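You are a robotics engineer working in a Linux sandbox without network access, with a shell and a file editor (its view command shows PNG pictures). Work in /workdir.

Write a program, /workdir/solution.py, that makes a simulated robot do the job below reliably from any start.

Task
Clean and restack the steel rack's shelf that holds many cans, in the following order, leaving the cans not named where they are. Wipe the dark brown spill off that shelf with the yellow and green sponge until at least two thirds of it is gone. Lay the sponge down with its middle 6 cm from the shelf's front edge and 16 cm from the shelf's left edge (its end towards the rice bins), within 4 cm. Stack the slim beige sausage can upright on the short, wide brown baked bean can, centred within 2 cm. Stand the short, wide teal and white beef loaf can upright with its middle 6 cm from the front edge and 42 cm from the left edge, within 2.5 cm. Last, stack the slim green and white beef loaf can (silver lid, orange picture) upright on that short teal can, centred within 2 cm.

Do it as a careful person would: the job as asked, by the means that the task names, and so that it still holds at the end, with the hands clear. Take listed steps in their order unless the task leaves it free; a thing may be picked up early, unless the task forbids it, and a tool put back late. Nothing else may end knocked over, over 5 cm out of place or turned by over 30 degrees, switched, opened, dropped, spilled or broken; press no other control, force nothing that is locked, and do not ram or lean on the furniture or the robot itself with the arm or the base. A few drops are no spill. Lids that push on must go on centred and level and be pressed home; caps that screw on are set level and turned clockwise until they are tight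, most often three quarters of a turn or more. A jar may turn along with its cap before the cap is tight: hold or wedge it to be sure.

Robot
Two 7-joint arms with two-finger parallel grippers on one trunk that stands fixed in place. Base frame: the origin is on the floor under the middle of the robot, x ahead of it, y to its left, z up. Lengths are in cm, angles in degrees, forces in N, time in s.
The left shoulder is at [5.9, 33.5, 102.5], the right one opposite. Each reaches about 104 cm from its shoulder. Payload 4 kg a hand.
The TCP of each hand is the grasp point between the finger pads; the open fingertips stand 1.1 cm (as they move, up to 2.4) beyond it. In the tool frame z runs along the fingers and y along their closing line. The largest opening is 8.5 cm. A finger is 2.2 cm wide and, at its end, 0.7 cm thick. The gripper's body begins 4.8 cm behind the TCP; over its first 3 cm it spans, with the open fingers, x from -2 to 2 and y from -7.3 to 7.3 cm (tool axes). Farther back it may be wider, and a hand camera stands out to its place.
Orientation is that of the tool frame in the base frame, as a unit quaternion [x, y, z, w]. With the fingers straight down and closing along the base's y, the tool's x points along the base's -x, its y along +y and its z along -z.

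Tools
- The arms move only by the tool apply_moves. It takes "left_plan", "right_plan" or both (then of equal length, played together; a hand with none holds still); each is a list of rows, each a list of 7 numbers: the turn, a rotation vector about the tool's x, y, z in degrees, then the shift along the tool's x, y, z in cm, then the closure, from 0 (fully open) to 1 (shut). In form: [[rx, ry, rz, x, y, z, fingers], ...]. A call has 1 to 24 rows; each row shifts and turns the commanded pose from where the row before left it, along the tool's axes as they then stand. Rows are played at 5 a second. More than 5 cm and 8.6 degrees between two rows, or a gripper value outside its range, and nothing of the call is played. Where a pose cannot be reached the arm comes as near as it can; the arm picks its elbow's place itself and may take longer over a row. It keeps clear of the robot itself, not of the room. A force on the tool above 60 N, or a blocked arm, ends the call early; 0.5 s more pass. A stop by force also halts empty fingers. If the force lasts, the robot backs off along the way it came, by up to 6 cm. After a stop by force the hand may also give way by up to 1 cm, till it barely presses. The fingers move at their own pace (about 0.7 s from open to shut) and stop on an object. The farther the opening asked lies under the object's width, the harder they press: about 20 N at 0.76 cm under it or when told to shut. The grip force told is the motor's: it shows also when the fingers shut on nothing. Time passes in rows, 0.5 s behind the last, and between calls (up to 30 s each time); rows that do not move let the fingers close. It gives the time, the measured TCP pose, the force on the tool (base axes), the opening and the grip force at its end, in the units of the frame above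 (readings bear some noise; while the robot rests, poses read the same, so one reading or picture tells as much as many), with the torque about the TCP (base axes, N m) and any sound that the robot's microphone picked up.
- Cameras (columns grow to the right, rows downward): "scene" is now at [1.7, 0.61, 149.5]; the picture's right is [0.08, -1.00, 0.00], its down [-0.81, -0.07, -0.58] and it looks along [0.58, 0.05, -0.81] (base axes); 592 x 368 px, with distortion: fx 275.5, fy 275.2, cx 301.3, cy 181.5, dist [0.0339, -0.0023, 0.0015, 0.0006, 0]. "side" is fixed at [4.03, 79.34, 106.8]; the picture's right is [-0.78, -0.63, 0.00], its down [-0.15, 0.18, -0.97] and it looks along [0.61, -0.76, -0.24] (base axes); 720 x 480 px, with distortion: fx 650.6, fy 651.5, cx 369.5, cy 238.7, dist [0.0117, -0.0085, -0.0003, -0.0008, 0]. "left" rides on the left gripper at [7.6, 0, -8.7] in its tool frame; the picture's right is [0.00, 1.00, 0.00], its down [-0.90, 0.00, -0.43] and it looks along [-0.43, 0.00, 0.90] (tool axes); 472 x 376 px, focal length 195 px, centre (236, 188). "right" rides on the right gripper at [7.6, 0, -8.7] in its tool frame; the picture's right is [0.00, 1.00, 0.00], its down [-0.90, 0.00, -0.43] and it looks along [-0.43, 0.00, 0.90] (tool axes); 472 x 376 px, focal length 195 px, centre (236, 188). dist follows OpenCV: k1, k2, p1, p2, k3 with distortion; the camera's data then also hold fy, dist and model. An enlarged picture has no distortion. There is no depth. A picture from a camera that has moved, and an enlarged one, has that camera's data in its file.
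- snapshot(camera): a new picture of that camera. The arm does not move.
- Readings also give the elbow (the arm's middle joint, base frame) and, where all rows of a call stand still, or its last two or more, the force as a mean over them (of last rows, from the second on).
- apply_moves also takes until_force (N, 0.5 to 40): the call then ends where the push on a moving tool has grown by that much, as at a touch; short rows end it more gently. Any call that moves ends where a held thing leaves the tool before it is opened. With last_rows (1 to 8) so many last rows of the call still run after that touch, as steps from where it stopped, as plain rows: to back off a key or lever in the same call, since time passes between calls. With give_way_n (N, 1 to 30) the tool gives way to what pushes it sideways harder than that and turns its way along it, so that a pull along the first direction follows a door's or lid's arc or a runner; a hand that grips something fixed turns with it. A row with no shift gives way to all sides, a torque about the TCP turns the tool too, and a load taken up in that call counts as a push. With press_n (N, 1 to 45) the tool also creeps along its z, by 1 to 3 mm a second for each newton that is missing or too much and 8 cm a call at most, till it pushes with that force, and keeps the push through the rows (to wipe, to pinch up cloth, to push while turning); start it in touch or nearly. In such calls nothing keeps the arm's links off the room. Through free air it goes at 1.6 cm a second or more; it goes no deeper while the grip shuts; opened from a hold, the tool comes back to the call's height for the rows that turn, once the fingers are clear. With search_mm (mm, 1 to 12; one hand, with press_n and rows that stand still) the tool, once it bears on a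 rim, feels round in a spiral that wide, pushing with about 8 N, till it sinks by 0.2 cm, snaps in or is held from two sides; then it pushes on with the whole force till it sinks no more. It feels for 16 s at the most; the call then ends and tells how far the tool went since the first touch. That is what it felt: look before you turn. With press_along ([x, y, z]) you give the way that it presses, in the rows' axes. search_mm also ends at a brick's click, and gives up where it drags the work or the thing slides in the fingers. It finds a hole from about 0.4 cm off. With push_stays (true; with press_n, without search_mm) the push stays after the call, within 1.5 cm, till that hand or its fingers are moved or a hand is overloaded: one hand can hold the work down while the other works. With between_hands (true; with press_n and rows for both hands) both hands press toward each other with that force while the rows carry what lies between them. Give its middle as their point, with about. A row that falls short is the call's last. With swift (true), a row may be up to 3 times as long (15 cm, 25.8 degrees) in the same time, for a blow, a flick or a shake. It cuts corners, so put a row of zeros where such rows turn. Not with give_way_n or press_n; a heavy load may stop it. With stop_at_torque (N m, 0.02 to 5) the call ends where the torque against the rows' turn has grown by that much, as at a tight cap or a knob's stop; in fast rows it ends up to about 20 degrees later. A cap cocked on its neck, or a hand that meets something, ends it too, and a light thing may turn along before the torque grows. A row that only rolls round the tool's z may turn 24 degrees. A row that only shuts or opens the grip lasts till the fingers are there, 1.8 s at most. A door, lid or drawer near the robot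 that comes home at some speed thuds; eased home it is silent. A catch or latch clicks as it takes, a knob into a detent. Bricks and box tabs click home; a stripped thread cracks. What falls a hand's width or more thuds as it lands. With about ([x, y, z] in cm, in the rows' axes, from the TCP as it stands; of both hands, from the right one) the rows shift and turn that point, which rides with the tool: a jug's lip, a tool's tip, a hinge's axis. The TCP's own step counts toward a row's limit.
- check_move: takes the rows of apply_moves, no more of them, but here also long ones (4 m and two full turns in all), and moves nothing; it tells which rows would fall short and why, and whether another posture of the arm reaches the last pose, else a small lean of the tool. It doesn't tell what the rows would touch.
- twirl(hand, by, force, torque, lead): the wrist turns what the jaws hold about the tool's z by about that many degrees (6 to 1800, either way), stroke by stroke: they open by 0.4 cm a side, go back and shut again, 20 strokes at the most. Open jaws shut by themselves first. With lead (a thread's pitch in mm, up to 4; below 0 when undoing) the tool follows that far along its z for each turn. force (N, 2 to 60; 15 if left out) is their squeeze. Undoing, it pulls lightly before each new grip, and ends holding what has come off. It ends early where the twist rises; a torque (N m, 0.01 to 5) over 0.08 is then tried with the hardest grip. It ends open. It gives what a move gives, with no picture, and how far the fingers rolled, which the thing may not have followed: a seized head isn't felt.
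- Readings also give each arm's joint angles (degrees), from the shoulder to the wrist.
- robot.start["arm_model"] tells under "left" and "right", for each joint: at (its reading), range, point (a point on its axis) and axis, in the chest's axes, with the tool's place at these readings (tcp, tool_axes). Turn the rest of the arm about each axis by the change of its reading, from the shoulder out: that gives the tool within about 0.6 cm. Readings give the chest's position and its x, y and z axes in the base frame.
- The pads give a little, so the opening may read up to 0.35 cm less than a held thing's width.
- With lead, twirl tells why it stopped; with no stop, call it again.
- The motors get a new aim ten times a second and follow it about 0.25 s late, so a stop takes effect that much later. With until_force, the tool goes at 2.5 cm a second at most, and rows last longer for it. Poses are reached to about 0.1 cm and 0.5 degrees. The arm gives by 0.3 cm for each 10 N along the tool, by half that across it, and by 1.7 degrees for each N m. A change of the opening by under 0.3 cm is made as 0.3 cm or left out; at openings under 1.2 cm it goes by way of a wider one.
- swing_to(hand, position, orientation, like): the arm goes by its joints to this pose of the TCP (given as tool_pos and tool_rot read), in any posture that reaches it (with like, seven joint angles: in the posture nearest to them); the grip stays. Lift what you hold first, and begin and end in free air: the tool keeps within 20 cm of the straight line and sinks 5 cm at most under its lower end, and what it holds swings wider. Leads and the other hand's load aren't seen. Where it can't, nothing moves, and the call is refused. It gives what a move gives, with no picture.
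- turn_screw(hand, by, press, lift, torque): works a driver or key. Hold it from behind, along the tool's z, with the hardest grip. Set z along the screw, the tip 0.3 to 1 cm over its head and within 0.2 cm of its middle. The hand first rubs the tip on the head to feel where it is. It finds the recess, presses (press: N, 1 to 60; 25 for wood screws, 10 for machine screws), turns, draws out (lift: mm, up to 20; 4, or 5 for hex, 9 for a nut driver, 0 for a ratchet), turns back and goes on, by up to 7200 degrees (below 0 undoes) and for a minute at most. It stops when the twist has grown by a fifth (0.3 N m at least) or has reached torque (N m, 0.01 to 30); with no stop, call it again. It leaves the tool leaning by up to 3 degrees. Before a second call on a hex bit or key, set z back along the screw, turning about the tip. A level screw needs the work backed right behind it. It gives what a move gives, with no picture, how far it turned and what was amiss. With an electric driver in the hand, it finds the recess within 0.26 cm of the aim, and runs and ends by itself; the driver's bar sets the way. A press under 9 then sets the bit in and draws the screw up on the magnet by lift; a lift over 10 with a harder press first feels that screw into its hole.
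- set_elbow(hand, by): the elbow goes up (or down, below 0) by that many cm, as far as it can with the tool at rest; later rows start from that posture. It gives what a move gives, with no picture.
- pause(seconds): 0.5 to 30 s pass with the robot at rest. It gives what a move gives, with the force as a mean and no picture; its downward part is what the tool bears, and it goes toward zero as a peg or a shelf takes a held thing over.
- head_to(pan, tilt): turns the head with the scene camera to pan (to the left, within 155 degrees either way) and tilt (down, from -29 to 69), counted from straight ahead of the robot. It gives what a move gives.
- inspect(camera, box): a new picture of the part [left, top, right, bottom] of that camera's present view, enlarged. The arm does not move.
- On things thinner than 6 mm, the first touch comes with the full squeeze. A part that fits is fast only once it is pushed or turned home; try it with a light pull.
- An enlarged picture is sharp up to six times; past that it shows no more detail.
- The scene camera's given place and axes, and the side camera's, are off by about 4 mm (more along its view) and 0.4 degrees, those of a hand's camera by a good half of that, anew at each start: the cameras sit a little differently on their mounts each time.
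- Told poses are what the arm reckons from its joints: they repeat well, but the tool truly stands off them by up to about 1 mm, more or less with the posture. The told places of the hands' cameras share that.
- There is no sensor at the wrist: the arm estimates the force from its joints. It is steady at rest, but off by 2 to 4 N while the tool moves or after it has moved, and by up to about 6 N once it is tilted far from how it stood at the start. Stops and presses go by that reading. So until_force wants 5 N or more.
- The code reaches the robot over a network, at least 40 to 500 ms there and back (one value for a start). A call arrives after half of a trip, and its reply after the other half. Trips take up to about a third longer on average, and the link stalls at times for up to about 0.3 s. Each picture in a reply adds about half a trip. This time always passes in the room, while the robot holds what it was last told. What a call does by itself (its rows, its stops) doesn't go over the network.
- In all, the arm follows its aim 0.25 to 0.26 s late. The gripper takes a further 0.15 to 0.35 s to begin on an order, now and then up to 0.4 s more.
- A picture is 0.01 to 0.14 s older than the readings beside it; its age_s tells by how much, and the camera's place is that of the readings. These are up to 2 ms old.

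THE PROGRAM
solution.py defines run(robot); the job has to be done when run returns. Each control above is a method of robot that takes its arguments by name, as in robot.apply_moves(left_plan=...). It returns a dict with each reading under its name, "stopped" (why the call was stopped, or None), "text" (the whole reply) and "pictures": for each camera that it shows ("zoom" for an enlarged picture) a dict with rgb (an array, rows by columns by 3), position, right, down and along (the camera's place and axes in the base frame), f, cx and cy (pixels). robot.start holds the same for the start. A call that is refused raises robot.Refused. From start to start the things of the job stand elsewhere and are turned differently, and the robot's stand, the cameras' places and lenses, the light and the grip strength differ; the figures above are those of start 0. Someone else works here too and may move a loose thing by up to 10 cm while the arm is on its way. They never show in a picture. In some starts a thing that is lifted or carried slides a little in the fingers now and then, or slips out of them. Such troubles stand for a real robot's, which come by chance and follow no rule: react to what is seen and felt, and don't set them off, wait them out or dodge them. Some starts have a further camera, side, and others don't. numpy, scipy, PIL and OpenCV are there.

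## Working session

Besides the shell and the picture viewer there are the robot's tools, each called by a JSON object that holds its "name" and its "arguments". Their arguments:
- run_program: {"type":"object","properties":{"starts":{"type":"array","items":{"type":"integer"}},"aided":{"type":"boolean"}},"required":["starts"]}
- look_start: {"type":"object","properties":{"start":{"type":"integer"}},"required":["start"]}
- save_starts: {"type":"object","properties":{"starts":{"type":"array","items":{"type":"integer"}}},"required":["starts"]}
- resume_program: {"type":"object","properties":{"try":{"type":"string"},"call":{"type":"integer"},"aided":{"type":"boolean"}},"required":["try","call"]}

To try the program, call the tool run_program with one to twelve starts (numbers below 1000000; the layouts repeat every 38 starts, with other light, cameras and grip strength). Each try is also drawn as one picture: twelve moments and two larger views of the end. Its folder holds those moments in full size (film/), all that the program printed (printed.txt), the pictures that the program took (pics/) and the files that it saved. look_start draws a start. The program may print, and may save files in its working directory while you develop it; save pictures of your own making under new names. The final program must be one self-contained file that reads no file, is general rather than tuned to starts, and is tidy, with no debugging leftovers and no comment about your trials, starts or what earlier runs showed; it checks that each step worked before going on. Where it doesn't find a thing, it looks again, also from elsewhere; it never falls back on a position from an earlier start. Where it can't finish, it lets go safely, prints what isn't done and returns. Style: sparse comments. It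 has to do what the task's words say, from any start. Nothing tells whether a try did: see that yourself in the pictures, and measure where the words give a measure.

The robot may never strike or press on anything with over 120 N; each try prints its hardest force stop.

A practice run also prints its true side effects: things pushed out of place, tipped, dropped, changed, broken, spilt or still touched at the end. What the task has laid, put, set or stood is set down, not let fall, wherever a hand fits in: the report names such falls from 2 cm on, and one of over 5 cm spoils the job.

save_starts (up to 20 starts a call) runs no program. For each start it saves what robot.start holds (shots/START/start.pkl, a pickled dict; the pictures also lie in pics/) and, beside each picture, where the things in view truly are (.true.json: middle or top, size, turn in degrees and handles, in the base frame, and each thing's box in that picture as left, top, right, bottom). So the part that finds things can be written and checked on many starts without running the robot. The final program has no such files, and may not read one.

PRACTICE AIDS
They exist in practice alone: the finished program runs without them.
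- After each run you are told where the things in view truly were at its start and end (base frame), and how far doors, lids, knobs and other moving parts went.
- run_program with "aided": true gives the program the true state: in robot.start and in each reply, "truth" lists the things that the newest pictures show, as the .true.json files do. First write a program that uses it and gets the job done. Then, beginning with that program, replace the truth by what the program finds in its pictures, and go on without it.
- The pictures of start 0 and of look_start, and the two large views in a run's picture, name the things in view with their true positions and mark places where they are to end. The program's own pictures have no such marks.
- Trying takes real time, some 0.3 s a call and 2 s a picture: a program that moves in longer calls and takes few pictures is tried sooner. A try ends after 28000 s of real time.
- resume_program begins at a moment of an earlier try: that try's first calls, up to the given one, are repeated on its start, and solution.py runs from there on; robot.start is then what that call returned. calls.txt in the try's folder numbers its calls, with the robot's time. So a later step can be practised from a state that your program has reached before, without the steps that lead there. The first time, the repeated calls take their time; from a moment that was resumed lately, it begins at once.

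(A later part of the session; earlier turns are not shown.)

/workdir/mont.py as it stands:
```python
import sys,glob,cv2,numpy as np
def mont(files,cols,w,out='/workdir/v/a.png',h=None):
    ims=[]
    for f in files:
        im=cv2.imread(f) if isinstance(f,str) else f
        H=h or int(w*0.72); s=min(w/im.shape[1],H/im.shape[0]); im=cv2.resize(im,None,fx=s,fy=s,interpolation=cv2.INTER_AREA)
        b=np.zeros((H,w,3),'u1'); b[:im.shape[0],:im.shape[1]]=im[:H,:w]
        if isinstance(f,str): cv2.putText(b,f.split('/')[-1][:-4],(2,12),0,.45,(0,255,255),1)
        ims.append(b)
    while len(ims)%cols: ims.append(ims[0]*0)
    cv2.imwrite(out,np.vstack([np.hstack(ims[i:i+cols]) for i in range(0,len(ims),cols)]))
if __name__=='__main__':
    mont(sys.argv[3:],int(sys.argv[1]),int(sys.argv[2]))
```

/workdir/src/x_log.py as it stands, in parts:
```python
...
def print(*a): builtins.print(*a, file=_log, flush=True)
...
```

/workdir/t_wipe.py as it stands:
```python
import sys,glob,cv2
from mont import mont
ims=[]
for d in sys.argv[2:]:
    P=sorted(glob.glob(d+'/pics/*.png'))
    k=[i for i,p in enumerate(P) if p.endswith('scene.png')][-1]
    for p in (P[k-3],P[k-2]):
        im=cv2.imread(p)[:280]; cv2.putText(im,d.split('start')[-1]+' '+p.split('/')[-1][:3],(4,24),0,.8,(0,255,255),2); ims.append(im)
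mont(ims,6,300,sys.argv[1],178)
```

{"name": "run_program", "arguments": {"starts": [7030,7033,7036,7039,7042,7045,7048,7051,7054,7057,7060,7064], "aided": false}}

```text
start 7030: the program ran to its end; ended at 317 s after 213 calls; force stops 0; side effects: none; picture: runs/025_start7030/film.png
truly, at the start (base frame, cm): sponge middle [64.1, 37.6, 73.8]; rack can shelf top [75.1, 4.1, 72.2], turned -90.0 degrees; sausage can middle [71.3, -19.8, 76.6], turned -54.0 degrees; baked bean can middle [76.1, -10.2, 75.9], turned -60.0 degrees; family size beef loaf can middle [74.6, -26.7, 76.1], turned -116.0 degrees; small beef loaf can middle [77.0, 19.5, 76.6], turned -82.0 degrees; tomato mackerel can middle [81.6, 0.8, 110.8], turned -85.0 degrees; green pea can middle [77.4, 8.7, 76.6], turned -61.0 degrees; soy sauce sardine can middle [83.5, 15.1, 76.6], turned -53.0 degrees; brine sardine can middle [83.0, 30.9, 76.6], turned -41.0 degrees; tomato sardine can middle [76.8, 43.6, 76.6], turned 21.0 degrees
truly, at the end (base frame, cm): sponge middle [65.3, 33.9, 73.8]; rack can shelf top [75.1, 4.1, 72.2], turned -90.0 degrees; sausage can middle [76.2, -10.1, 84.1], turned -29.0 degrees; baked bean can middle [76.1, -10.2, 75.9], turned -60.0 degrees; family size beef loaf can middle [66.1, 7.8, 76.1], turned -91.0 degrees; small beef loaf can middle [66.1, 7.9, 84.4], turned -82.0 degrees; green pea can middle [77.4, 8.7, 76.6], turned -61.0 degrees; soy sauce sardine can middle [83.5, 15.1, 76.6], turned -53.0 degrees; brine sardine can middle [84.2, 4.0, 76.6], turned -49.0 degrees; brine sardine can middle [83.0, 30.9, 76.6], turned -41.0 degrees; mixed pea can middle [83.7, -23.2, 76.6], turned -68.0 degrees; tomato sardine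 can middle [76.8, 43.6, 76.6], turned 21.0 degrees; chilli sardine can middle [83.4, 39.1, 76.6], turned -83.0 degrees; cane vinegar pouch middle [62.8, -3.6, 47.5], turned -90.0 degrees; soy sauce pouch middle [63.0, -13.2, 47.7], turned -90.0 degrees; cooking oil bag middle [61.7, 20.3, 41.8], turned -90.0 degrees
truly, parts that move: red rice glass lid turns from 0 (shut) to 122 (open) degrees: -0 at the start, -0 to -0 on the way, -0 at the end

start 7033: the program ran to its end; ended at 285 s after 168 calls; force stops 0; side effects: none; picture: runs/025_start7033/film.png
truly, at the start (base frame, cm): sponge middle [66.3, 41.0, 73.8]; rack can shelf top [75.1, 4.0, 72.2], turned -90.0 degrees; sausage can middle [71.3, -19.8, 76.6], turned -54.0 degrees; baked bean can middle [76.9, -7.3, 75.9], turned 53.0 degrees; family size beef loaf can middle [74.6, -26.7, 76.1], turned -116.0 degrees; small beef loaf can middle [75.2, 18.9, 76.6], turned -14.0 degrees; tomato mackerel can middle [81.6, 0.8, 110.8], turned -85.0 degrees; green pea can middle [77.4, 8.6, 76.6], turned -61.0 degrees; tomato sardine can middle [76.8, 43.5, 76.6], turned 21.0 degrees
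truly, at the end (base frame, cm): sponge middle [65.2, 33.8, 73.8]; rack can shelf top [75.1, 4.0, 72.2], turned -90.0 degrees; sausage can middle [76.7, -7.4, 84.1], turned -16.0 degrees; baked bean can middle [76.9, -7.3, 75.9], turned 53.0 degrees; family size beef loaf can middle [66.0, 7.7, 76.1], turned -99.0 degrees; small beef loaf can middle [66.0, 7.8, 84.4], turned -12.0 degrees; green pea can middle [77.4, 8.6, 76.6], turned -61.0 degrees; tuna can middle [84.3, -36.7, 75.1], turned -121.0 degrees; soy sauce sardine can middle [83.5, 15.0, 76.6], turned -53.0 degrees; mixed pea can middle [83.7, -23.2, 76.6], turned -68.0 degrees; brine sardine can middle [84.2, 4.0, 76.6], turned -49.0 degrees; stick broom middle [78.4, -47.3, 49.5], turned -99.0 degrees; brine sardine can middle [83.0, 30.9, 76.6], turned -41.0 degrees; tomato sardine can middle [76.8, 43.5, 76.6], turned 21.0 degrees; chilli sardine can middle [83.4, 39.1, 76.6], turned -83.0 degrees; stick broom middle [84.2, -49.6, 49.5], turned -90.0 degrees
truly, parts that move: red rice glass lid turns from 0 (shut) to 122 (open) degrees: -0 at the start, -0 to -0 on the way, -0 at the end

start 7036: the program ran to its end; ended at 276 s after 170 calls; force stops 0; side effects: none; picture: runs/025_start7036/film.png
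truly, at the start (base frame, cm): sponge middle [69.0, 25.6, 73.8]; rack can shelf top [75.1, -0.9, 72.2], turned -90.0 degrees; sausage can middle [71.3, -24.8, 76.6], turned -54.0 degrees; baked bean can middle [77.1, -15.2, 75.9], turned 174.0 degrees; family size beef loaf can middle [74.6, -31.7, 76.1], turned -116.0 degrees; small beef loaf can middle [77.0, 14.5, 76.6], turned -82.0 degrees; tomato mackerel can middle [81.6, -4.2, 110.8], turned -85.0 degrees; mixed pea can middle [83.7, -28.2, 76.6], turned -68.0 degrees
truly, at the end (base frame, cm): sponge middle [65.5, 29.3, 73.8]; rack can shelf top [75.1, -0.9, 72.2], turned -90.0 degrees; sausage can middle [77.0, -15.2, 84.1], turned -54.0 degrees; baked bean can middle [77.1, -15.2, 75.9], turned 174.0 degrees; family size beef loaf can middle [66.1, 3.1, 76.1], turned -100.0 degrees; small beef loaf can middle [65.9, 3.2, 84.4], turned -82.0 degrees; green pea can middle [77.4, 3.7, 76.6], turned -61.0 degrees; soy sauce sardine can middle [83.5, 10.1, 76.6], turned -53.0 degrees; brine sardine can middle [83.0, 25.9, 76.6], turned -41.0 degrees; mixed pea can middle [83.7, -28.2, 76.6], turned -68.0 degrees; soy sauce pouch middle [63.0, -18.2, 47.7], turned -90.0 degrees; cane vinegar pouch middle [62.8, -8.6, 47.5], turned -90.0 degrees; brine sardine can middle [84.2, -1.0, 76.6], turned -49.0 degrees; tomato sardine can middle [76.8, 38.6, 76.6], turned 21.0 degrees; white vinegar pouch middle [67.9, -9.1, 47.7], turned -90.0 degrees; dark soy pouch middle [68.2, -17.8, 47.4], turned -90.0 degrees
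truly, parts that move: red rice glass lid turns from 0 (shut) to 122 (open) degrees: -0 at the start, -0 to -0 on the way, -0 at the end; scoop well glass lid turns from 0 (shut) to 122 (open) degrees: -0 at the start, -0 to -0 on the way, -0 at the end

start 7039: the program ran to its end; ended at 310 s after 176 calls; force stops 0; side effects: none; picture: runs/025_start7039/film.png
truly, at the start (base frame, cm): sponge middle [76.1, 34.3, 73.8]; rack can shelf top [85.1, 4.0, 72.2], turned -90.0 degrees; sausage can middle [81.3, -19.8, 76.6], turned -54.0 degrees; baked bean can middle [84.1, -7.9, 75.9], turned 141.0 degrees; family size beef loaf can middle [84.6, -26.7, 76.1], turned -116.0 degrees; small beef loaf can middle [87.0, 19.5, 76.6], turned -82.0 degrees
truly, at the end (base frame, cm): sponge middle [75.2, 33.9, 73.8]; rack can shelf top [85.1, 4.0, 72.2], turned -90.0 degrees; sausage can middle [84.2, -7.9, 84.1], turned -30.0 degrees; baked bean can middle [84.1, -7.9, 75.9], turned 141.0 degrees; family size beef loaf can middle [76.0, 7.9, 76.1], turned -100.0 degrees; small beef loaf can middle [76.0, 7.9, 84.4], turned -81.0 degrees; tomato sardine can middle [86.8, 43.5, 76.6], turned 21.0 degrees; green pea can middle [87.4, 8.6, 76.6], turned -61.0 degrees; brine sardine can middle [93.0, 30.9, 76.6], turned -41.0 degrees; mixed pea can middle [93.7, -23.2, 76.6], turned -68.0 degrees; soy sauce sardine can middle [93.5, 15.0, 76.6], turned -53.0 degrees; chilli sardine can middle [93.4, 39.1, 76.6], turned -83.0 degrees; tuna can middle [94.3, -36.7, 75.1], turned -121.0 degrees; brine sardine can middle [94.2, 4.0, 76.6], turned -49.0 degrees; vermicelli pack middle [72.8, 43.5, 50.1], turned 0.0 degrees; soy sauce pouch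 middle [73.0, -13.2, 47.7], turned -90.0 degrees
truly, parts that move: scoop well glass lid turns from 0 (shut) to 122 (open) degrees: -0 at the start, -0 to -0 on the way, -0 at the end; red rice glass lid turns from 0 (shut) to 122 (open) degrees: -0 at the start, -0 to -0 on the way, -0 at the end

start 7042: the program ran to its end; ended at 332 s after 180 calls; force stops 0; side effects: none; picture: runs/025_start7042/film.png
truly, at the start (base frame, cm): sponge middle [55.6, 34.4, 73.8]; rack can shelf top [65.1, 4.0, 72.2], turned -90.0 degrees; sausage can middle [61.3, -19.8, 76.6], turned -54.0 degrees; baked bean can middle [66.0, -10.2, 75.9], turned -60.0 degrees; family size beef loaf can middle [64.6, -26.7, 76.1], turned -116.0 degrees; small beef loaf can middle [67.0, 19.5, 76.6], turned -82.0 degrees; tomato mackerel can middle [71.6, 0.8, 110.8], turned -85.0 degrees; green pea can middle [67.4, 8.6, 76.6], turned -61.0 degrees
truly, at the end (base frame, cm): sponge middle [55.3, 33.1, 73.8]; rack can shelf top [65.1, 4.0, 72.2], turned -90.0 degrees; sausage can middle [66.1, -10.0, 84.1], turned -24.0 degrees; baked bean can middle [66.1, -10.2, 75.9], turned -60.0 degrees; family size beef loaf can middle [56.0, 7.7, 76.1], turned -99.0 degrees; small beef loaf can middle [55.9, 7.6, 84.4], turned -70.0 degrees; green pea can middle [67.4, 8.6, 76.6], turned -61.0 degrees; mixed pea can middle [73.7, -23.2, 76.6], turned -68.0 degrees; tuna can middle [74.3, -36.7, 75.1], turned -121.0 degrees; soy sauce sardine can middle [73.5, 15.0, 76.6], turned -53.0 degrees; brine sardine can middle [73.0, 30.9, 76.6], turned -41.0 degrees; brine sardine can middle [74.2, 4.0, 76.6], turned -49.0 degrees; tomato sardine can middle [66.8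, 43.5, 76.6], turned 21.0 degrees; chilli sardine can middle [73.4, 39.1, 76.6], turned -83.0 degrees; stick broom middle [68.4, -47.3, 49.5], turned -99.0 degrees; ketchup pouch middle [56.6, -22.5, 46.8], turned -85.0 degrees
truly, parts that move: red rice glass lid turns from 0 (shut) to 122 (open) degrees: -0 at the start, -0 to -0 on the way, -0 at the end

start 7045: the program ran to its end; ended at 268 s after 195 calls; force stops 0; side effects: none; picture: runs/025_start7045/film.png
truly, at the start (base frame, cm): sponge middle [64.8, 33.6, 73.8]; rack can shelf top [75.1, 4.0, 72.2], turned -90.0 degrees; sausage can middle [71.3, -19.8, 76.6], turned -54.0 degrees; baked bean can middle [76.0, -10.2, 75.9], turned -60.0 degrees; family size beef loaf can middle [74.6, -26.7, 76.1], turned -116.0 degrees; small beef loaf can middle [77.0, 19.5, 76.6], turned -82.0 degrees; green pea can middle [77.4, 8.6, 76.6], turned -61.0 degrees; tomato mackerel can middle [81.6, 0.8, 110.8], turned -85.0 degrees; soy sauce sardine can middle [83.5, 15.0, 76.6], turned -53.0 degrees; brine sardine can middle [83.0, 30.9, 76.6], turned -41.0 degrees; brine sardine can middle [84.2, 4.0, 76.6], turned -49.0 degrees; tomato sardine can middle [76.8, 43.5, 76.6], turned 21.0 degrees; chilli sardine can middle [83.4, 39.1, 76.6], turned -83.0 degrees
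truly, at the end (base frame, cm): sponge middle [65.1, 34.1, 73.8]; rack can shelf top [75.1, 4.0, 72.2], turned -90.0 degrees; sausage can middle [76.0, -10.2, 84.1], turned -23.0 degrees; baked bean can middle [76.0, -10.2, 75.9], turned -60.0 degrees; family size beef loaf can middle [65.9, 8.2, 76.1], turned -63.0 degrees; small beef loaf can middle [65.8, 8.2, 84.4], turned -81.0 degrees; tomato sardine can middle [76.8, 43.5, 76.6], turned 21.0 degrees; red rice glass lid middle [54.0, 71.4, 80.0], turned to -0.0 degrees (shut 0.0, open 122.0); chilli sardine can middle [83.4, 39.1, 76.6], turned -83.0 degrees; brine sardine can middle [83.0, 30.9, 76.6], turned -41.0 degrees; vermicelli pack middle [62.8, 43.5, 50.1], turned 0.0 degrees; mixed pea can middle [83.7, -23.2, 76.6], turned -68.0 degrees; green pea can middle [77.4, 8.6, 76.6], turned -61.0 degrees; soy sauce pouch middle [63.0, -13.2, 47.7], turned -90.0 degrees; cane vinegar pouch middle [62.8, -3.6, 47.5], turned -90.0 degrees; brine sardine can middle [84.2, 4.0, 76.6], turned -49.0 degrees
truly, parts that move: red rice glass lid turns from 0 (shut) to 122 (open) degrees: -0 at the start, -0 to -0 on the way, -0 at the end

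start 7048: the program ran to its end; ended at 303 s after 200 calls; force stops 0; side effects: none; picture: runs/025_start7048/film.png
truly, at the start (base frame, cm): sponge middle [78.3, 25.1, 73.8]; rack can shelf top [80.0, -1.0, 72.2], turned -90.0 degrees; sausage can middle [76.3, -24.8, 76.6], turned -54.0 degrees; baked bean can middle [81.0, -15.2, 75.9], turned -60.0 degrees; family size beef loaf can middle [79.6, -31.7, 76.1], turned -116.0 degrees; small beef loaf can middle [82.0, 14.5, 76.6], turned -82.0 degrees; scoop well glass lid middle [18.9, 66.3, 80.0], turned to -0.0 degrees (shut 0.0, open 122.0); red rice glass lid middle [59.0, 66.4, 80.0], turned to -0.0 degrees (shut 0.0, open 122.0); tomato mackerel can middle [86.6, -4.2, 110.8], turned -85.0 degrees
truly, at the end (base frame, cm): sponge middle [70.5, 29.0, 73.8]; rack can shelf top [80.0, -1.0, 72.2], turned -90.0 degrees; sausage can middle [81.0, -15.2, 84.1], turned -27.0 degrees; baked bean can middle [81.1, -15.2, 75.9], turned -60.0 degrees; family size beef loaf can middle [71.0, 3.0, 76.1], turned -99.0 degrees; small beef loaf can middle [71.1, 3.0, 84.4], turned -77.0 degrees; tomato sardine can middle [81.8, 38.5, 76.6], turned 21.0 degrees; green pea can middle [82.4, 3.6, 76.6], turned -61.0 degrees; brine sardine can middle [88.0, 25.9, 76.6], turned -41.0 degrees; soy sauce sardine can middle [88.5, 10.0, 76.6], turned -53.0 degrees; chilli sardine can middle [88.4, 34.1, 76.6], turned -83.0 degrees; brine sardine can middle [89.2, -1.0, 76.6], turned -49.0 degrees; vermicelli pack middle [67.8, 38.5, 50.1], turned 0.0 degrees; mixed pea can middle [88.7, -28.2, 76.6], turned -68.0 degrees; soy sauce pouch middle [68.0, -18.2, 47.7], turned -90.0 degrees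; cane vinegar pouch middle [67.8, -8.6, 47.5], turned -90.0 degrees
truly, parts that move: scoop well glass lid turns from 0 (shut) to 122 (open) degrees: -0 at the start, -0 to -0 on the way, -0 at the end; red rice glass lid turns from 0 (shut) to 122 (open) degrees: -0 at the start, -0 to -0 on the way, -0 at the end

start 7051: the program ran to its end; ended at 309 s after 207 calls; force stops 0; side effects: none; picture: runs/025_start7051/film.png
truly, at the start (base frame, cm): sponge middle [55.0, 19.9, 73.8]; rack can shelf top [65.1, 4.0, 72.2], turned -90.0 degrees; sausage can middle [61.3, -19.8, 76.6], turned -54.0 degrees; baked bean can middle [67.2, -7.4, 75.9], turned 2.0 degrees; family size beef loaf can middle [64.6, -26.7, 76.1], turned -116.0 degrees; small beef loaf can middle [67.0, 19.5, 76.6], turned -82.0 degrees; tomato mackerel can middle [71.6, 0.8, 110.8], turned -85.0 degrees; mixed pea can middle [73.7, -23.2, 76.6], turned -68.0 degrees; green pea can middle [67.4, 8.6, 76.6], turned -61.0 degrees
truly, at the end (base frame, cm): sponge middle [55.4, 32.4, 73.8]; rack can shelf top [65.1, 4.0, 72.2], turned -90.0 degrees; sausage can middle [67.1, -7.4, 84.1], turned -16.0 degrees; baked bean can middle [67.2, -7.4, 75.9], turned 2.0 degrees; family size beef loaf can middle [56.1, 7.0, 76.1], turned -105.0 degrees; small beef loaf can middle [56.0, 6.8, 84.4], turned -43.0 degrees; green pea can middle [67.4, 8.6, 76.6], turned -61.0 degrees; tomato sardine can middle [66.8, 43.5, 76.6], turned 21.0 degrees; brine sardine can middle [73.0, 30.9, 76.6], turned -41.0 degrees; soy sauce sardine can middle [73.5, 15.0, 76.6], turned -53.0 degrees; mixed pea can middle [73.7, -23.2, 76.6], turned -68.0 degrees; chilli sardine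 can middle [73.4, 39.1, 76.6], turned -83.0 degrees; brine sardine can middle [74.2, 4.0, 76.6], turned -49.0 degrees; soy sauce pouch middle [53.0, -13.2, 47.7], turned -90.0 degrees; vermicelli pack middle [52.8, 43.5, 50.1], turned 0.0 degrees; tomato mackerel can middle [71.6, 0.8, 110.8], turned -85.0 degrees
truly, parts that move: red rice glass lid turns from 0 (shut) to 122 (open) degrees: -0 at the start, -0 to -0 on the way, -0 at the end

start 7054: the program ran to its end; ended at 289 s after 184 calls; force stops 0; side effects: none; picture: runs/025_start7054/film.png
truly, at the start (base frame, cm): sponge middle [68.1, 48.6, 73.8]; rack can shelf top [80.1, 9.0, 72.2], turned -90.0 degrees; sausage can middle [76.3, -14.8, 76.6], turned -54.0 degrees; baked bean can middle [81.1, -5.2, 75.9], turned -60.0 degrees; family size beef loaf can middle [79.6, -21.7, 76.1], turned -116.0 degrees; small beef loaf can middle [82.0, 24.5, 76.6], turned -82.0 degrees
truly, at the end (base frame, cm): sponge middle [70.2, 39.0, 73.8]; rack can shelf top [80.1, 9.0, 72.2], turned -90.0 degrees; sausage can middle [81.0, -5.1, 84.1], turned -24.0 degrees; baked bean can middle [81.1, -5.2, 75.9], turned -60.0 degrees; family size beef loaf can middle [71.2, 13.0, 76.1], turned -98.0 degrees; small beef loaf can middle [70.8, 13.1, 84.4], turned -82.0 degrees; tomato sardine can middle [81.8, 48.5, 76.6], turned 21.0 degrees; green pea can middle [82.4, 13.6, 76.6], turned -61.0 degrees; brine sardine can middle [88.0, 35.9, 76.6], turned -41.0 degrees; mixed pea can middle [88.7, -18.2, 76.6], turned -68.0 degrees; tuna can middle [89.3, -31.7, 75.1], turned -121.0 degrees; soy sauce sardine can middle [88.5, 20.0, 76.6], turned -53.0 degrees; chilli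 sardine can middle [88.4, 44.1, 76.6], turned -83.0 degrees; brine sardine can middle [89.2, 9.0, 76.6], turned -49.0 degrees; vermicelli pack middle [67.8, 48.5, 50.1], turned 0.0 degrees; stick broom middle [83.4, -42.3, 49.5], turned -99.0 degrees
truly, parts that move: red rice glass lid turns from 0 (shut) to 122 (open) degrees: -0 at the start, -0 to -0 on the way, -0 at the end

start 7057: the program ran to its end; ended at 281 s after 191 calls; force stops 0; side effects: none; picture: runs/025_start7057/film.png
truly, at the start (base frame, cm): sponge middle [75.4, 30.9, 73.8]; rack can shelf top [85.0, -1.0, 72.2], turned -90.0 degrees; sausage can middle [81.3, -24.8, 76.6], turned -54.0 degrees; baked bean can middle [87.4, -14.8, 75.9], turned 50.0 degrees; family size beef loaf can middle [84.6, -31.7, 76.1], turned -116.0 degrees; small beef loaf can middle [87.0, 14.5, 76.6], turned -82.0 degrees; scoop well glass lid middle [23.9, 66.3, 80.0], turned to -0.0 degrees (shut 0.0, open 122.0); red rice glass lid middle [64.0, 66.4, 80.0], turned to -0.0 degrees (shut 0.0, open 122.0); empty sticky rice well lid middle [23.9, 97.4, 89.9], turned to -0.0 degrees (shut 0.0, open 80.0); empty brown rice well lid middle [63.9, 97.4, 89.9], turned to -0.0 degrees (shut 0.0, open 80.0); tomato mackerel can middle [91.6, -4.2, 110.8], turned -85.0 degrees
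truly, at the end (base frame, cm): sponge middle [75.4, 28.8, 73.8]; rack can shelf top [85.0, -1.0, 72.2], turned -90.0 degrees; sausage can middle [87.7, -14.8, 84.1], turned -22.0 degrees; baked bean can middle [87.4, -14.8, 75.9], turned 49.0 degrees; family size beef loaf can middle [76.2, 2.8, 76.1], turned -102.0 degrees; small beef loaf can middle [76.0, 3.0, 84.4], turned -74.0 degrees; tomato sardine can middle [86.8, 38.5, 76.6], turned 21.0 degrees; green pea can middle [87.4, 3.6, 76.6], turned -61.0 degrees; brine sardine can middle [93.0, 25.9, 76.6], turned -41.0 degrees; soy sauce sardine can middle [93.5, 10.0, 76.6], turned -53.0 degrees; chilli sardine can middle [93.4, 34.1, 76.6], turned -83.0 degrees; brine sardine can middle [94.2, -1.0, 76.6], turned -49.0 degrees; vermicelli pack middle [72.8, 38.5, 50.1], turned 0.0 degrees; mixed pea can middle [93.7, -28.2, 76.6], turned -68.0 degrees; soy sauce pouch middle [73.0, -18.2, 47.7], turned -90.0 degrees; cane vinegar pouch middle [72.8, -8.6, 47.5], turned -90.0 degrees
truly, parts that move: scoop well glass lid turns from 0 (shut) to 122 (open) degrees: -0 at the start, -0 to -0 on the way, -0 at the end; red rice glass lid turns from 0 (shut) to 122 (open) degrees: -0 at the start, -0 to -0 on the way, -0 at the end; empty sticky rice well lid turns from 0 (shut) to 80 (open) degrees: -0 at the start, -0 to -0 on the way, -0 at the end; empty brown rice well lid turns from 0 (shut) to 80 (open) degrees: -0 at the start, -0 to -0 on the way, -0 at the end

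start 7060: the program ran to its end; ended at 253 s after 173 calls; force stops 0; side effects: none; picture: runs/025_start7060/film.png
truly, at the start (base frame, cm): sponge middle [71.4, 23.3, 73.8]; rack can shelf top [75.1, -0.9, 72.2], turned -90.0 degrees; sausage can middle [71.3, -24.8, 76.6], turned -54.0 degrees; baked bean can middle [76.6, -11.8, 75.9], turned -99.0 degrees; family size beef loaf can middle [74.6, -31.7, 76.1], turned -116.0 degrees; small beef loaf can middle [77.0, 14.5, 76.6], turned -82.0 degrees; tomato mackerel can middle [81.6, -4.2, 110.8], turned -85.0 degrees; green pea can middle [77.4, 3.7, 76.6], turned -61.0 degrees; soy sauce sardine can middle [83.5, 10.1, 76.6], turned -53.0 degrees; brine sardine can middle [83.0, 25.9, 76.6], turned -41.0 degrees; tomato sardine can middle [76.8, 38.6, 76.6], turned 21.0 degrees; brine sardine can middle [84.2, -1.0, 76.6], turned -49.0 degrees; chilli sardine can middle [83.4, 34.1, 76.6], turned -83.0 degrees
truly, at the end (base frame, cm): sponge middle [65.3, 28.5, 73.8]; rack can shelf top [75.1, -0.9, 72.2], turned -90.0 degrees; sausage can middle [76.5, -11.8, 84.1], turned -19.0 degrees; baked bean can middle [76.6, -11.8, 75.9], turned -99.0 degrees; family size beef loaf can middle [66.2, 3.0, 76.1], turned -100.0 degrees; small beef loaf can middle [65.9, 2.6, 84.4], turned -82.0 degrees; tuna can middle [84.3, -41.7, 75.1], turned -121.0 degrees; green pea can middle [77.4, 3.7, 76.6], turned -61.0 degrees; mixed pea can middle [83.7, -28.2, 76.6], turned -68.0 degrees; stick broom middle [78.5, -52.3, 49.5], turned -99.0 degrees; tomato sardine can middle [76.8, 38.6, 76.6], turned 21.0 degrees; soy sauce sardine can middle [83.5, 10.1, 76.6], turned -53.0 degrees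; brine sardine can middle [83.0, 25.9, 76.6], turned -41.0 degrees; chilli sardine can middle [83.4, 34.1, 76.6], turned -83.0 degrees; stick broom middle [84.2, -54.6, 49.5], turned -90.0 degrees; brine sardine can middle [84.2, -1.0, 76.6], turned -49.0 degrees
truly, parts that move: red rice glass lid turns from 0 (shut) to 122 (open) degrees: -0 at the start, -0 to -0 on the way, -0 at the end; scoop well glass lid turns from 0 (shut) to 122 (open) degrees: -0 at the start, -0 to -0 on the way, -0 at the end

start 7064: the program ran to its end; ended at 244 s after 168 calls; force stops 0; side effects: none; picture: runs/025_start7064/film.png
truly, at the start (base frame, cm): sponge middle [70.1, 33.3, 73.8]; rack can shelf top [80.0, -1.0, 72.2], turned -90.0 degrees; sausage can middle [76.3, -24.8, 76.6], turned -54.0 degrees; baked bean can middle [83.0, -13.9, 75.9], turned 124.0 degrees; family size beef loaf can middle [79.6, -31.7, 76.1], turned -116.0 degrees; small beef loaf can middle [82.0, 14.5, 76.6], turned -82.0 degrees; tomato mackerel can middle [86.6, -4.2, 110.8], turned -85.0 degrees; green pea can middle [82.4, 3.6, 76.6], turned -61.0 degrees
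truly, at the end (base frame, cm): sponge middle [70.1, 28.9, 73.8]; rack can shelf top [80.0, -1.0, 72.2], turned -90.0 degrees; sausage can middle [82.9, -13.9, 84.1], turned -17.0 degrees; baked bean can middle [83.0, -13.9, 75.9], turned 124.0 degrees; family size beef loaf can middle [71.0, 2.8, 76.1], turned -100.0 degrees; small beef loaf can middle [71.0, 3.0, 84.4], turned -82.0 degrees; tomato sardine can middle [81.8, 38.5, 76.6], turned 21.0 degrees; green pea can middle [82.4, 3.6, 76.6], turned -61.0 degrees; brine sardine can middle [88.0, 25.9, 76.6], turned -41.0 degrees; soy sauce sardine can middle [88.5, 10.0, 76.6], turned -53.0 degrees; chilli sardine can middle [88.4, 34.1, 76.6], turned -83.0 degrees; tuna can middle [89.3, -41.7, 75.1], turned -121.0 degrees; mixed pea can middle [88.7, -28.2, 76.6], turned -68.0 degrees; brine sardine can middle [89.2, -1.0, 76.6], turned -49.0 degrees; vermicelli pack middle [67.8, 38.5, 50.1], turned 0.0 degrees; stick broom middle [83.4, -52.3, 49.5], turned -99.0 degrees
truly, parts that move: scoop well glass lid turns from 0 (shut) to 122 (open) degrees: -0 at the start, -0 to -0 on the way, -0 at the end; red rice glass lid turns from 0 (shut) to 122 (open) degrees: -0 at the start, -0 to -0 on the way, -0 at the end
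```

```bash
cd /workdir && export OMP_NUM_THREADS=1; md5sum solution.py final_v3.py runs/02[345]_*/solution.py | cut -c1-32 | sort | uniq -c; cat runs/02[345]_*/printed.txt | wc -c; python - <<'E'
import numpy as np
D={6090:((75.1,-.9),(65.1,29.1),(76.3,-11.1),(76.5,-11.1),(65.9,3),(65.9,3.1)),
7030:((75.1,4.1),(65.3,33.9),(76.2,-10.1),(76.1,-10.2),(66.1,7.8),(66.1,7.9)),
7033:((75.1,4),(65.2,33.8),(76.7,-7.4),(76.9,-7.3),(66,7.7),(66,7.8)),
7036:((75.1,-.9),(65.5,29.3),(77,-15.2),(77.1,-15.2),(66.1,3.1),(65.9,3.2)),
7039:((85.1,4),(75.2,33.9),(84.2,-7.9),(84.1,-7.9),(76,7.9),(76,7.9)),
7042:((65.1,4),(55.3,33.1),(66.1,-10),(66.1,-10.2),(56,7.7),(55.9,7.6)),
7045:((75.1,4),(65.1,34.1),(76,-10.2),(76,-10.2),(65.9,8.2),(65.8,8.2)),
7048:((80,-1),(70.5,29),(81,-15.2),(81.1,-15.2),(71,3),(71.1,3)),
7051:((65.1,4),(55.4,32.4),(67.1,-7.4),(67.2,-7.4),(56.1,7),(56,6.8)),
7054:((80.1,9),(70.2,39),(81,-5.1),(81.1,-5.2),(71.2,13),(70.8,13.1)),
7057:((85,-1),(75.4,28.8),(87.7,-14.8),(87.4,-14.8),(76.2,2.8),(76,3)),
7060:((75.1,-.9),(65.3,28.5),(76.5,-11.8),(76.6,-11.8),(66.2,3),(65.9,2.6)),
7064:((80,-1),(70.1,28.9),(82.9,-13.9),(83,-13.9),(71,2.8),(71,3))}
for k,v in D.items():
    t,sp,sa,be,te,gr=map(np.array,v); n=np.linalg.norm
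    print(k,'sponge %.1f sausage %.1f teal %.1f green %.1f'%(n(sp-t-(-9,30)),n(sa-be),n(te-t-(-9,4)),n(gr-te)))
E
python t_wipe.py v/wipe3.png runs/024_* runs/025_*; head -c 1500 runs/025_start7030/calls.txt; grep -n "#" solution.py
```

```text
     27 797f6f71c8c1910d826d7de5f2a820ec
0
6090 sponge 1.0 sausage 0.2 teal 0.2 green 0.1
7030 sponge 0.8 sausage 0.1 teal 0.3 green 0.1
7033 sponge 0.9 sausage 0.2 teal 0.3 green 0.1
7036 sponge 0.6 sausage 0.1 teal 0.0 green 0.2
7039 sponge 0.9 sausage 0.1 teal 0.1 green 0.0
7042 sponge 1.2 sausage 0.2 teal 0.3 green 0.1
7045 sponge 1.0 sausage 0.0 teal 0.3 green 0.1
7048 sponge 0.5 sausage 0.1 teal 0.0 green 0.1
7051 sponge 1.7 sausage 0.1 teal 1.0 green 0.2
7054 sponge 0.9 sausage 0.1 teal 0.1 green 0.4
7057 sponge 0.6 sausage 0.3 teal 0.3 green 0.3
7060 sponge 1.0 sausage 0.1 teal 0.1 green 0.5
7064 sponge 0.9 sausage 0.1 teal 0.2 green 0.2
1 1.5 s head_to
2 1.6 s snapshot
3 7.6 s apply_moves
4 11.7 s apply_moves
5 19.3 s swing_to
6 23.1 s apply_moves
7 25.8 s apply_moves
8 26.0 s snapshot
9 27.8 s apply_moves
10 28.0 s snapshot
11 29.5 s apply_moves
12 29.7 s snapshot
13 34.2 s apply_moves
14 35.5 s set_elbow
15 43.7 s swing_to
16 47.6 s apply_moves
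17 50.0 s apply_moves
18 50.2 s snapshot
19 51.7 s apply_moves
20 51.9 s snapshot
21 53.7 s apply_moves
22 53.9 s snapshot
23 68.0 s apply_moves
24 69.8 s apply_moves
25 72.5 s apply_moves
26 72.7 s snapshot
27 74.8 s apply_moves
28 75.0 s snapshot
29 78.6 s apply_moves
30 79.5 s apply_moves
31 85.0 s apply_moves
32 86.9 s apply_moves
33 89.0 s apply_moves
34 89.2 s snapshot
35 93.5 s apply_moves
36 93.7 s snapshot
37 95.3 s apply_moves
38 95.4 s snapshot
39 96.8 s apply_moves
40 97.0 s snapshot
41 98.5 s apply_moves
42 98.7 s snapshot
43 100.6 s apply_moves
44 101.7 s apply_moves
45 104.8 s apply_moves
46 106.1 s set_elbow
47 106.3 s snapshot
48 109.7 s apply_moves
49 111.0 s apply_moves
50 116.5 s apply_moves
51 121.2 s apply_moves
52 122.4 s apply_moves
53 122.6 s snapshot
54 122.8 s snapshot
55 123.1 s snapshot
56 125.7 s apply_moves
57 125.9 s snapshot
58 129.1 s apply_moves
59 131.3 s apply_moves
60 131.5 s snapshot
61 132.5 s apply_moves
62 133.8 s apply_moves
63 135.4 s apply_moves
64 137.3 s apply_moves
65 137.5 s snapshot
66 143.5 s apply_moves
67 145.8 s apply_moves
68 146.1 s snapshot
69 147.5 s apply_moves
70 147.7 s snapshot
71 149.9 s apply_moves
72 122:# Places are (distance from the front edge, distance from the left edge).
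683:# Within these angles the wrist stays bent upwards and does not flip.
713:# Straight edges of one half of the open gripper as its camera sees them: both ends, in the tool frame.
1034:            # A load stays over the shelf if it can, in case it slips.
1197:# The hand takes the approach and looks, then goes through the moves; the later poses and the spot
1198:# tell where it will work after that.
```

View /workdir/v/wipe3.png

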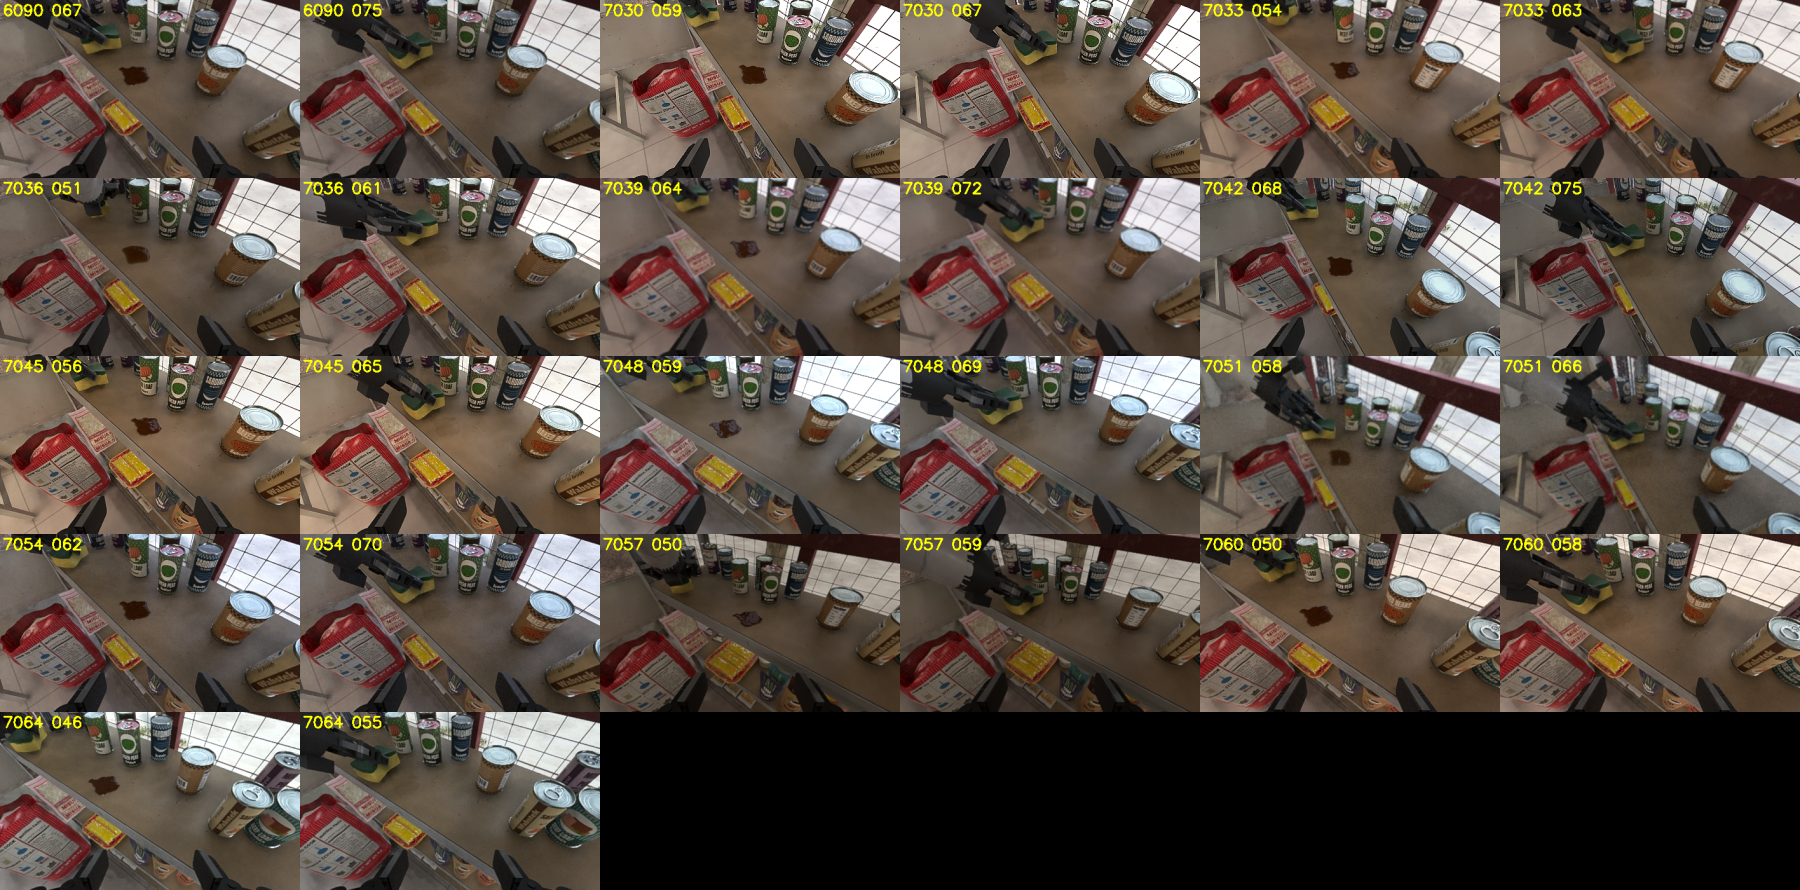

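```bash
cd /workdir && for d in runs/02[345]_*; do echo -n "$(basename $d) $(wc -l < $d/calls.txt) pauses: "; grep pause $d/calls.txt | awk '{printf "%s ",$1}'; echo; done; cat mont.py
```

```text
023_start6097 169 pauses: 
023_start6100 198 pauses: 
023_start6102 191 pauses: 
023_start6103 187 pauses: 
023_start6105 173 pauses: 
023_start6106 166 pauses: 
023_start6108 160 pauses: 
023_start6109 197 pauses: 92 
023_start6111 215 pauses: 
023_start6112 172 pauses: 
023_start6115 181 pauses: 
023_start6128 179 pauses: 
024_start6090 176 pauses: 
025_start7030 213 pauses: 102 
025_start7033 168 pauses: 
025_start7036 170 pauses: 
025_start7039 176 pauses: 
025_start7042 180 pauses: 
025_start7045 195 pauses: 
025_start7048 200 pauses: 153 
025_start7051 207 pauses: 154 
025_start7054 184 pauses: 
025_start7057 191 pauses: 148 
025_start7060 173 pauses: 
025_start7064 168 pauses: 
import sys,glob,cv2,numpy as np
def mont(files,cols,w,out='/workdir/v/a.png',h=None):
    ims=[]
    for f in files:
        im=cv2.imread(f) if isinstance(f,str) else f
        H=h or int(w*0.72); s=min(w/im.shape[1],H/im.shape[0]); im=cv2.resize(im,None,fx=s,fy=s,interpolation=cv2.INTER_AREA)
        b=np.zeros((H,w,3),'u1'); b[:im.shape[0],:im.shape[1]]=im[:H,:w]
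        if isinstance(f,str): cv2.putText(b,f.split('/')[-1][:-4],(2,12),0,.45,(0,255,255),1)
        ims.append(b)
    while len(ims)%cols: ims.append(ims[0]*0)
    cv2.imwrite(out,np.vstack([np.hstack(ims[i:i+cols]) for i in range(0,len(ims),cols)]))
if __name__=='__main__':
    mont(sys.argv[3:],int(sys.argv[1]),int(sys.argv[2]))
```

```bash
cd /workdir && python - <<'E'
import glob,cv2
from mont import mont
ims=[]
for d,c in (('023_start6109',92),('025_start7030',102),('025_start7048',153),('025_start7051',154),('025_start7057',148)):
    P=sorted(glob.glob(f'runs/{d}/pics/*.png')); n=lambda p:int(p.split('/')[-1][:3])
    S=[p for p in P if n(p)<c][-3:]+[p for p in P if n(p)>c][:4]
    for p in S:
        im=cv2.imread(p); cv2.putText(im,d[-4:]+' '+p.split('/')[-1][:-4],(4,28),0,.95,(0,255,255) if n(p)<c else (0,255,0),2); ims.append(im)
mont(ims,7,280,'v/slip.png',223)
E
```

```text
(no output)
```

View /workdir/v/slip.png

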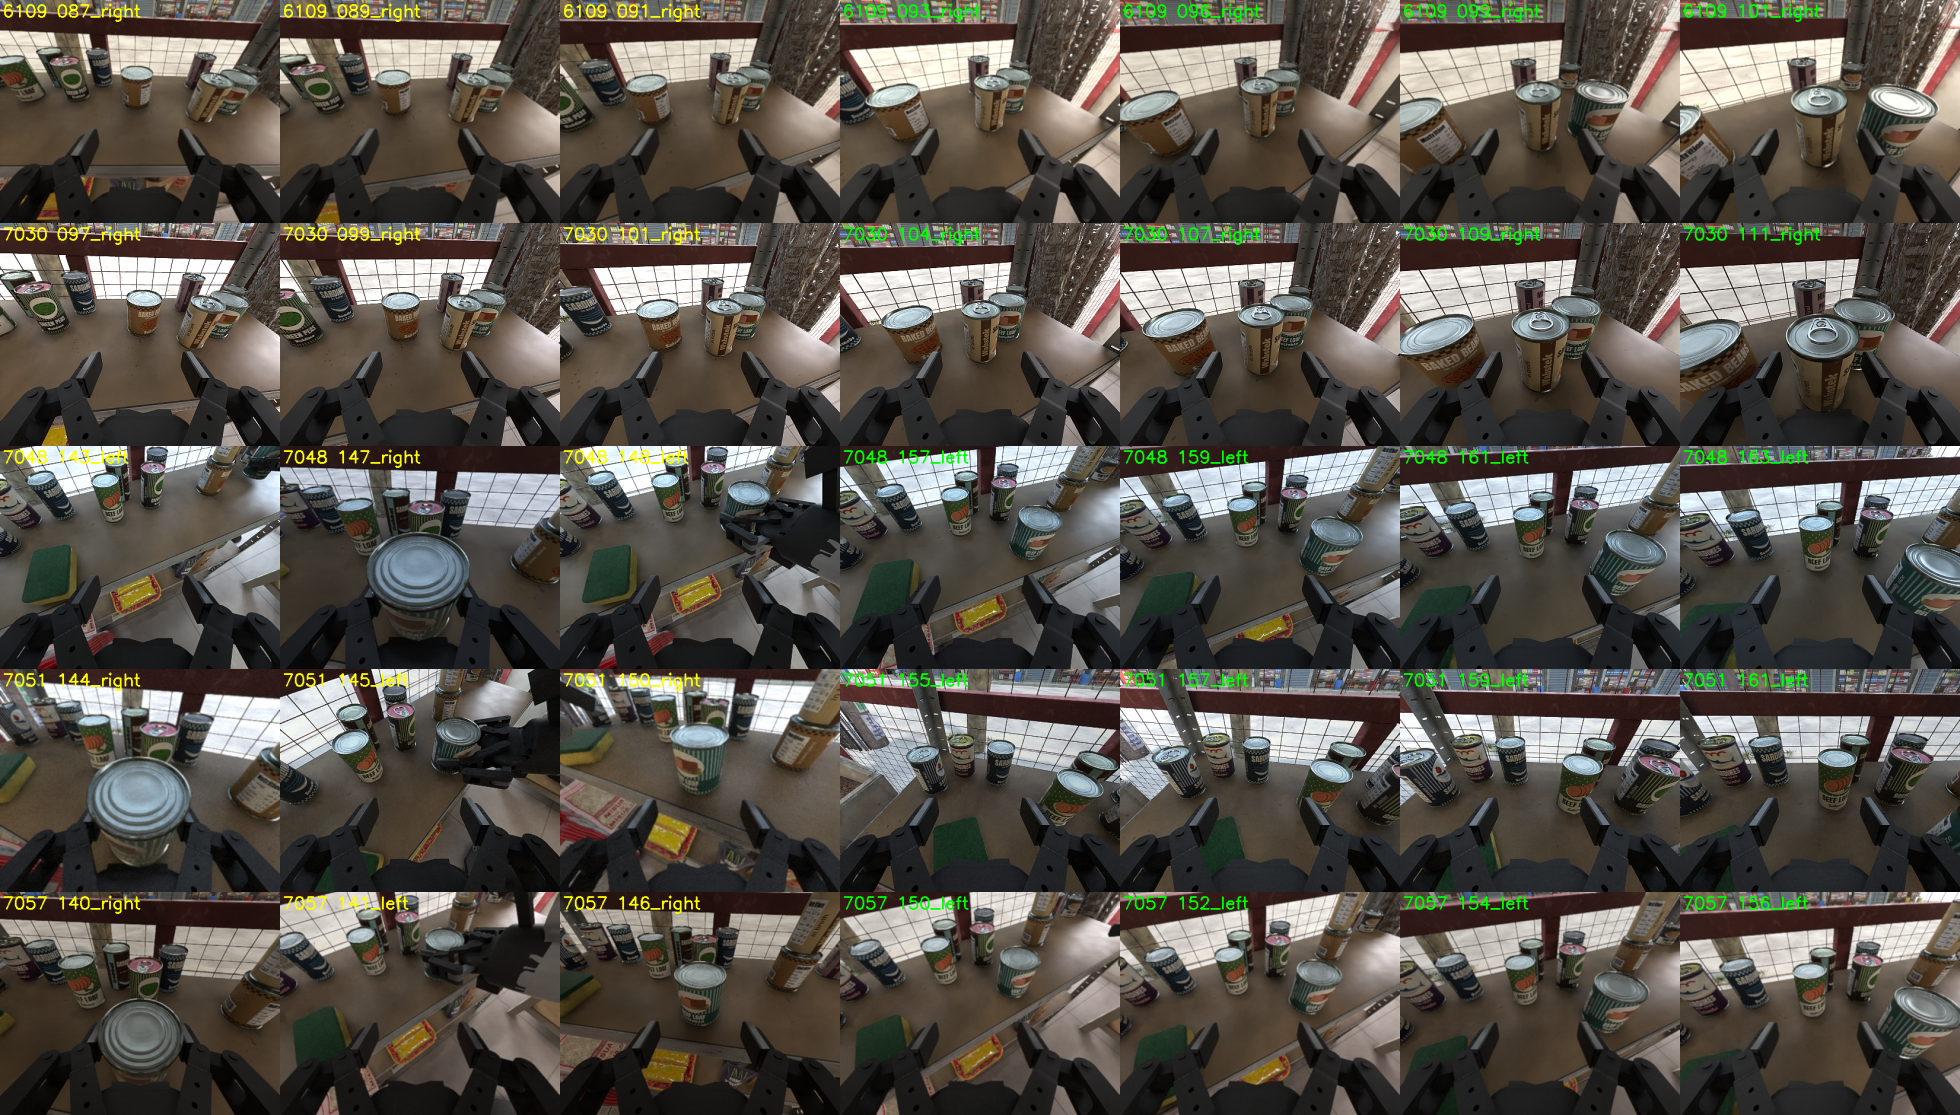

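```bash
cd /workdir && for d in 023_start6109 025_start7030 025_start7048 025_start7051 025_start7057; do echo "== $d"; grep -B4 -A5 pause runs/$d/calls.txt | tr '\n' ';'; echo; echo "snapshots: $(grep -c snapshot runs/$d/calls.txt) pics: $(ls runs/$d/pics/*.png | wc -l)"; done; grep snapshot runs/025_start7030/calls.txt | awk '{printf "%s ",$1}'; echo; ls runs/025_start7030/pics/*.png | xargs -n1 basename | sed 's/.png//' | tr '\n' ' '; grep -n "wait(" solution.py
```

```text
== 023_start6109
88 161.9 s apply_moves;89 162.1 s snapshot;90 163.4 s snapshot;91 165.6 s apply_moves;92 167.2 s pause;93 169.5 s apply_moves;94 171.9 s apply_moves;95 173.5 s set_elbow;96 173.6 s snapshot;97 175.6 s apply_moves;
snapshots: 80 pics: 84
== 025_start7030
98 174.5 s apply_moves;99 175.8 s set_elbow;100 176.0 s snapshot;101 177.7 s apply_moves;102 179.4 s pause;103 181.4 s apply_moves;104 183.6 s apply_moves;105 183.7 s snapshot;106 185.4 s apply_moves;107 185.6 s snapshot;
snapshots: 88 pics: 92
== 025_start7048
149 238.4 s apply_moves;150 238.6 s snapshot;151 239.8 s snapshot;152 241.8 s apply_moves;153 243.5 s pause;154 245.4 s apply_moves;155 248.6 s apply_moves;156 248.8 s snapshot;157 250.7 s apply_moves;158 250.9 s snapshot;
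snapshots: 85 pics: 89
== 025_start7051
150 224.9 s apply_moves;151 224.9 s snapshot;152 226.0 s snapshot;153 228.5 s apply_moves;154 230.1 s pause;155 232.1 s apply_moves;156 234.6 s apply_moves;157 235.7 s set_elbow;158 235.8 s snapshot;159 237.2 s apply_moves;
snapshots: 84 pics: 88
== 025_start7057
144 217.5 s snapshot;145 218.9 s snapshot;146 221.0 s apply_moves;147 221.1 s snapshot;148 223.3 s pause;149 223.4 s snapshot;150 227.4 s apply_moves;151 227.5 s snapshot;152 230.0 s apply_moves;153 230.1 s snapshot;
snapshots: 81 pics: 85
2 8 10 12 18 20 22 26 28 34 36 38 40 42 47 53 54 55 57 60 65 68 70 72 74 76 78 80 82 84 86 89 91 93 95 97 100 105 107 109 111 113 115 118 120 122 124 126 127 129 130 132 133 138 141 143 145 147 149 151 153 155 157 158 160 162 167 171 173 175 177 179 181 184 186 188 190 192 193 195 196 198 199 204 206 208 211 213 
000_left 000_right 000_scene 000_side 002_scene 011_right 013_right 015_right 024_left 026_left 028_left 033_left 036_left 043_left 046_left 048_left 050_left 052_left 059_right 067_right 068_left 069_scene 071_right 075_right 080_left 084_right 086_right 088_right 091_right 093_right 095_right 097_right 099_right 101_right 104_right 107_right 109_right 111_right 114_right 116_right 119_left 125_right 127_right 129_right 132_right 134_right 136_right 139_right 141_right 144_right 146_right 148_right 149_left 151_right 152_left 155_right 156_left 161_right 165_right 167_right 169_right 171_right 173_right 175_right 177_right 180_right 182_right 183_left 185_right 187_left 193_right 198_left 200_left 202_left 204_left 206_left 208_left 211_left 213_left 216_left 218_left 220_left 221_right 223_left 224_right 226_left 227_right 233_left 235_right 237_right 240_left 242_left 912:    def wait(self, seconds=0.5):
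1630:                arm.wait()
1680:                arm.wait(1.0)
```

```bash
cd /workdir && python - <<'E'
import glob,cv2
from mont import mont
ims=[]
for d,c in (('023_start6109',92),('025_start7030',102),('025_start7048',153),('025_start7051',154),('025_start7057',148)):
    P=[p for p in sorted(glob.glob(f'runs/{d}/pics/*.png')) if '/000_' not in p]
    C=[int(l.split()[0]) for l in open(f'runs/{d}/calls.txt') if 'snapshot' in l]; assert len(C)==len(P)
    k=sum(x<c for x in C)
    for i in range(k-3,k+4):
        im=cv2.imread(P[i]); cv2.putText(im,f"{d[-4:]} call {C[i]} {P[i].split('_')[-1][:-4]}",(4,28),0,.95,(0,255,255) if i<k else (0,255,0),2); ims.append(im)
mont(ims,7,280,'v/slip2.png',223)
E
```

```text
(no output)
```

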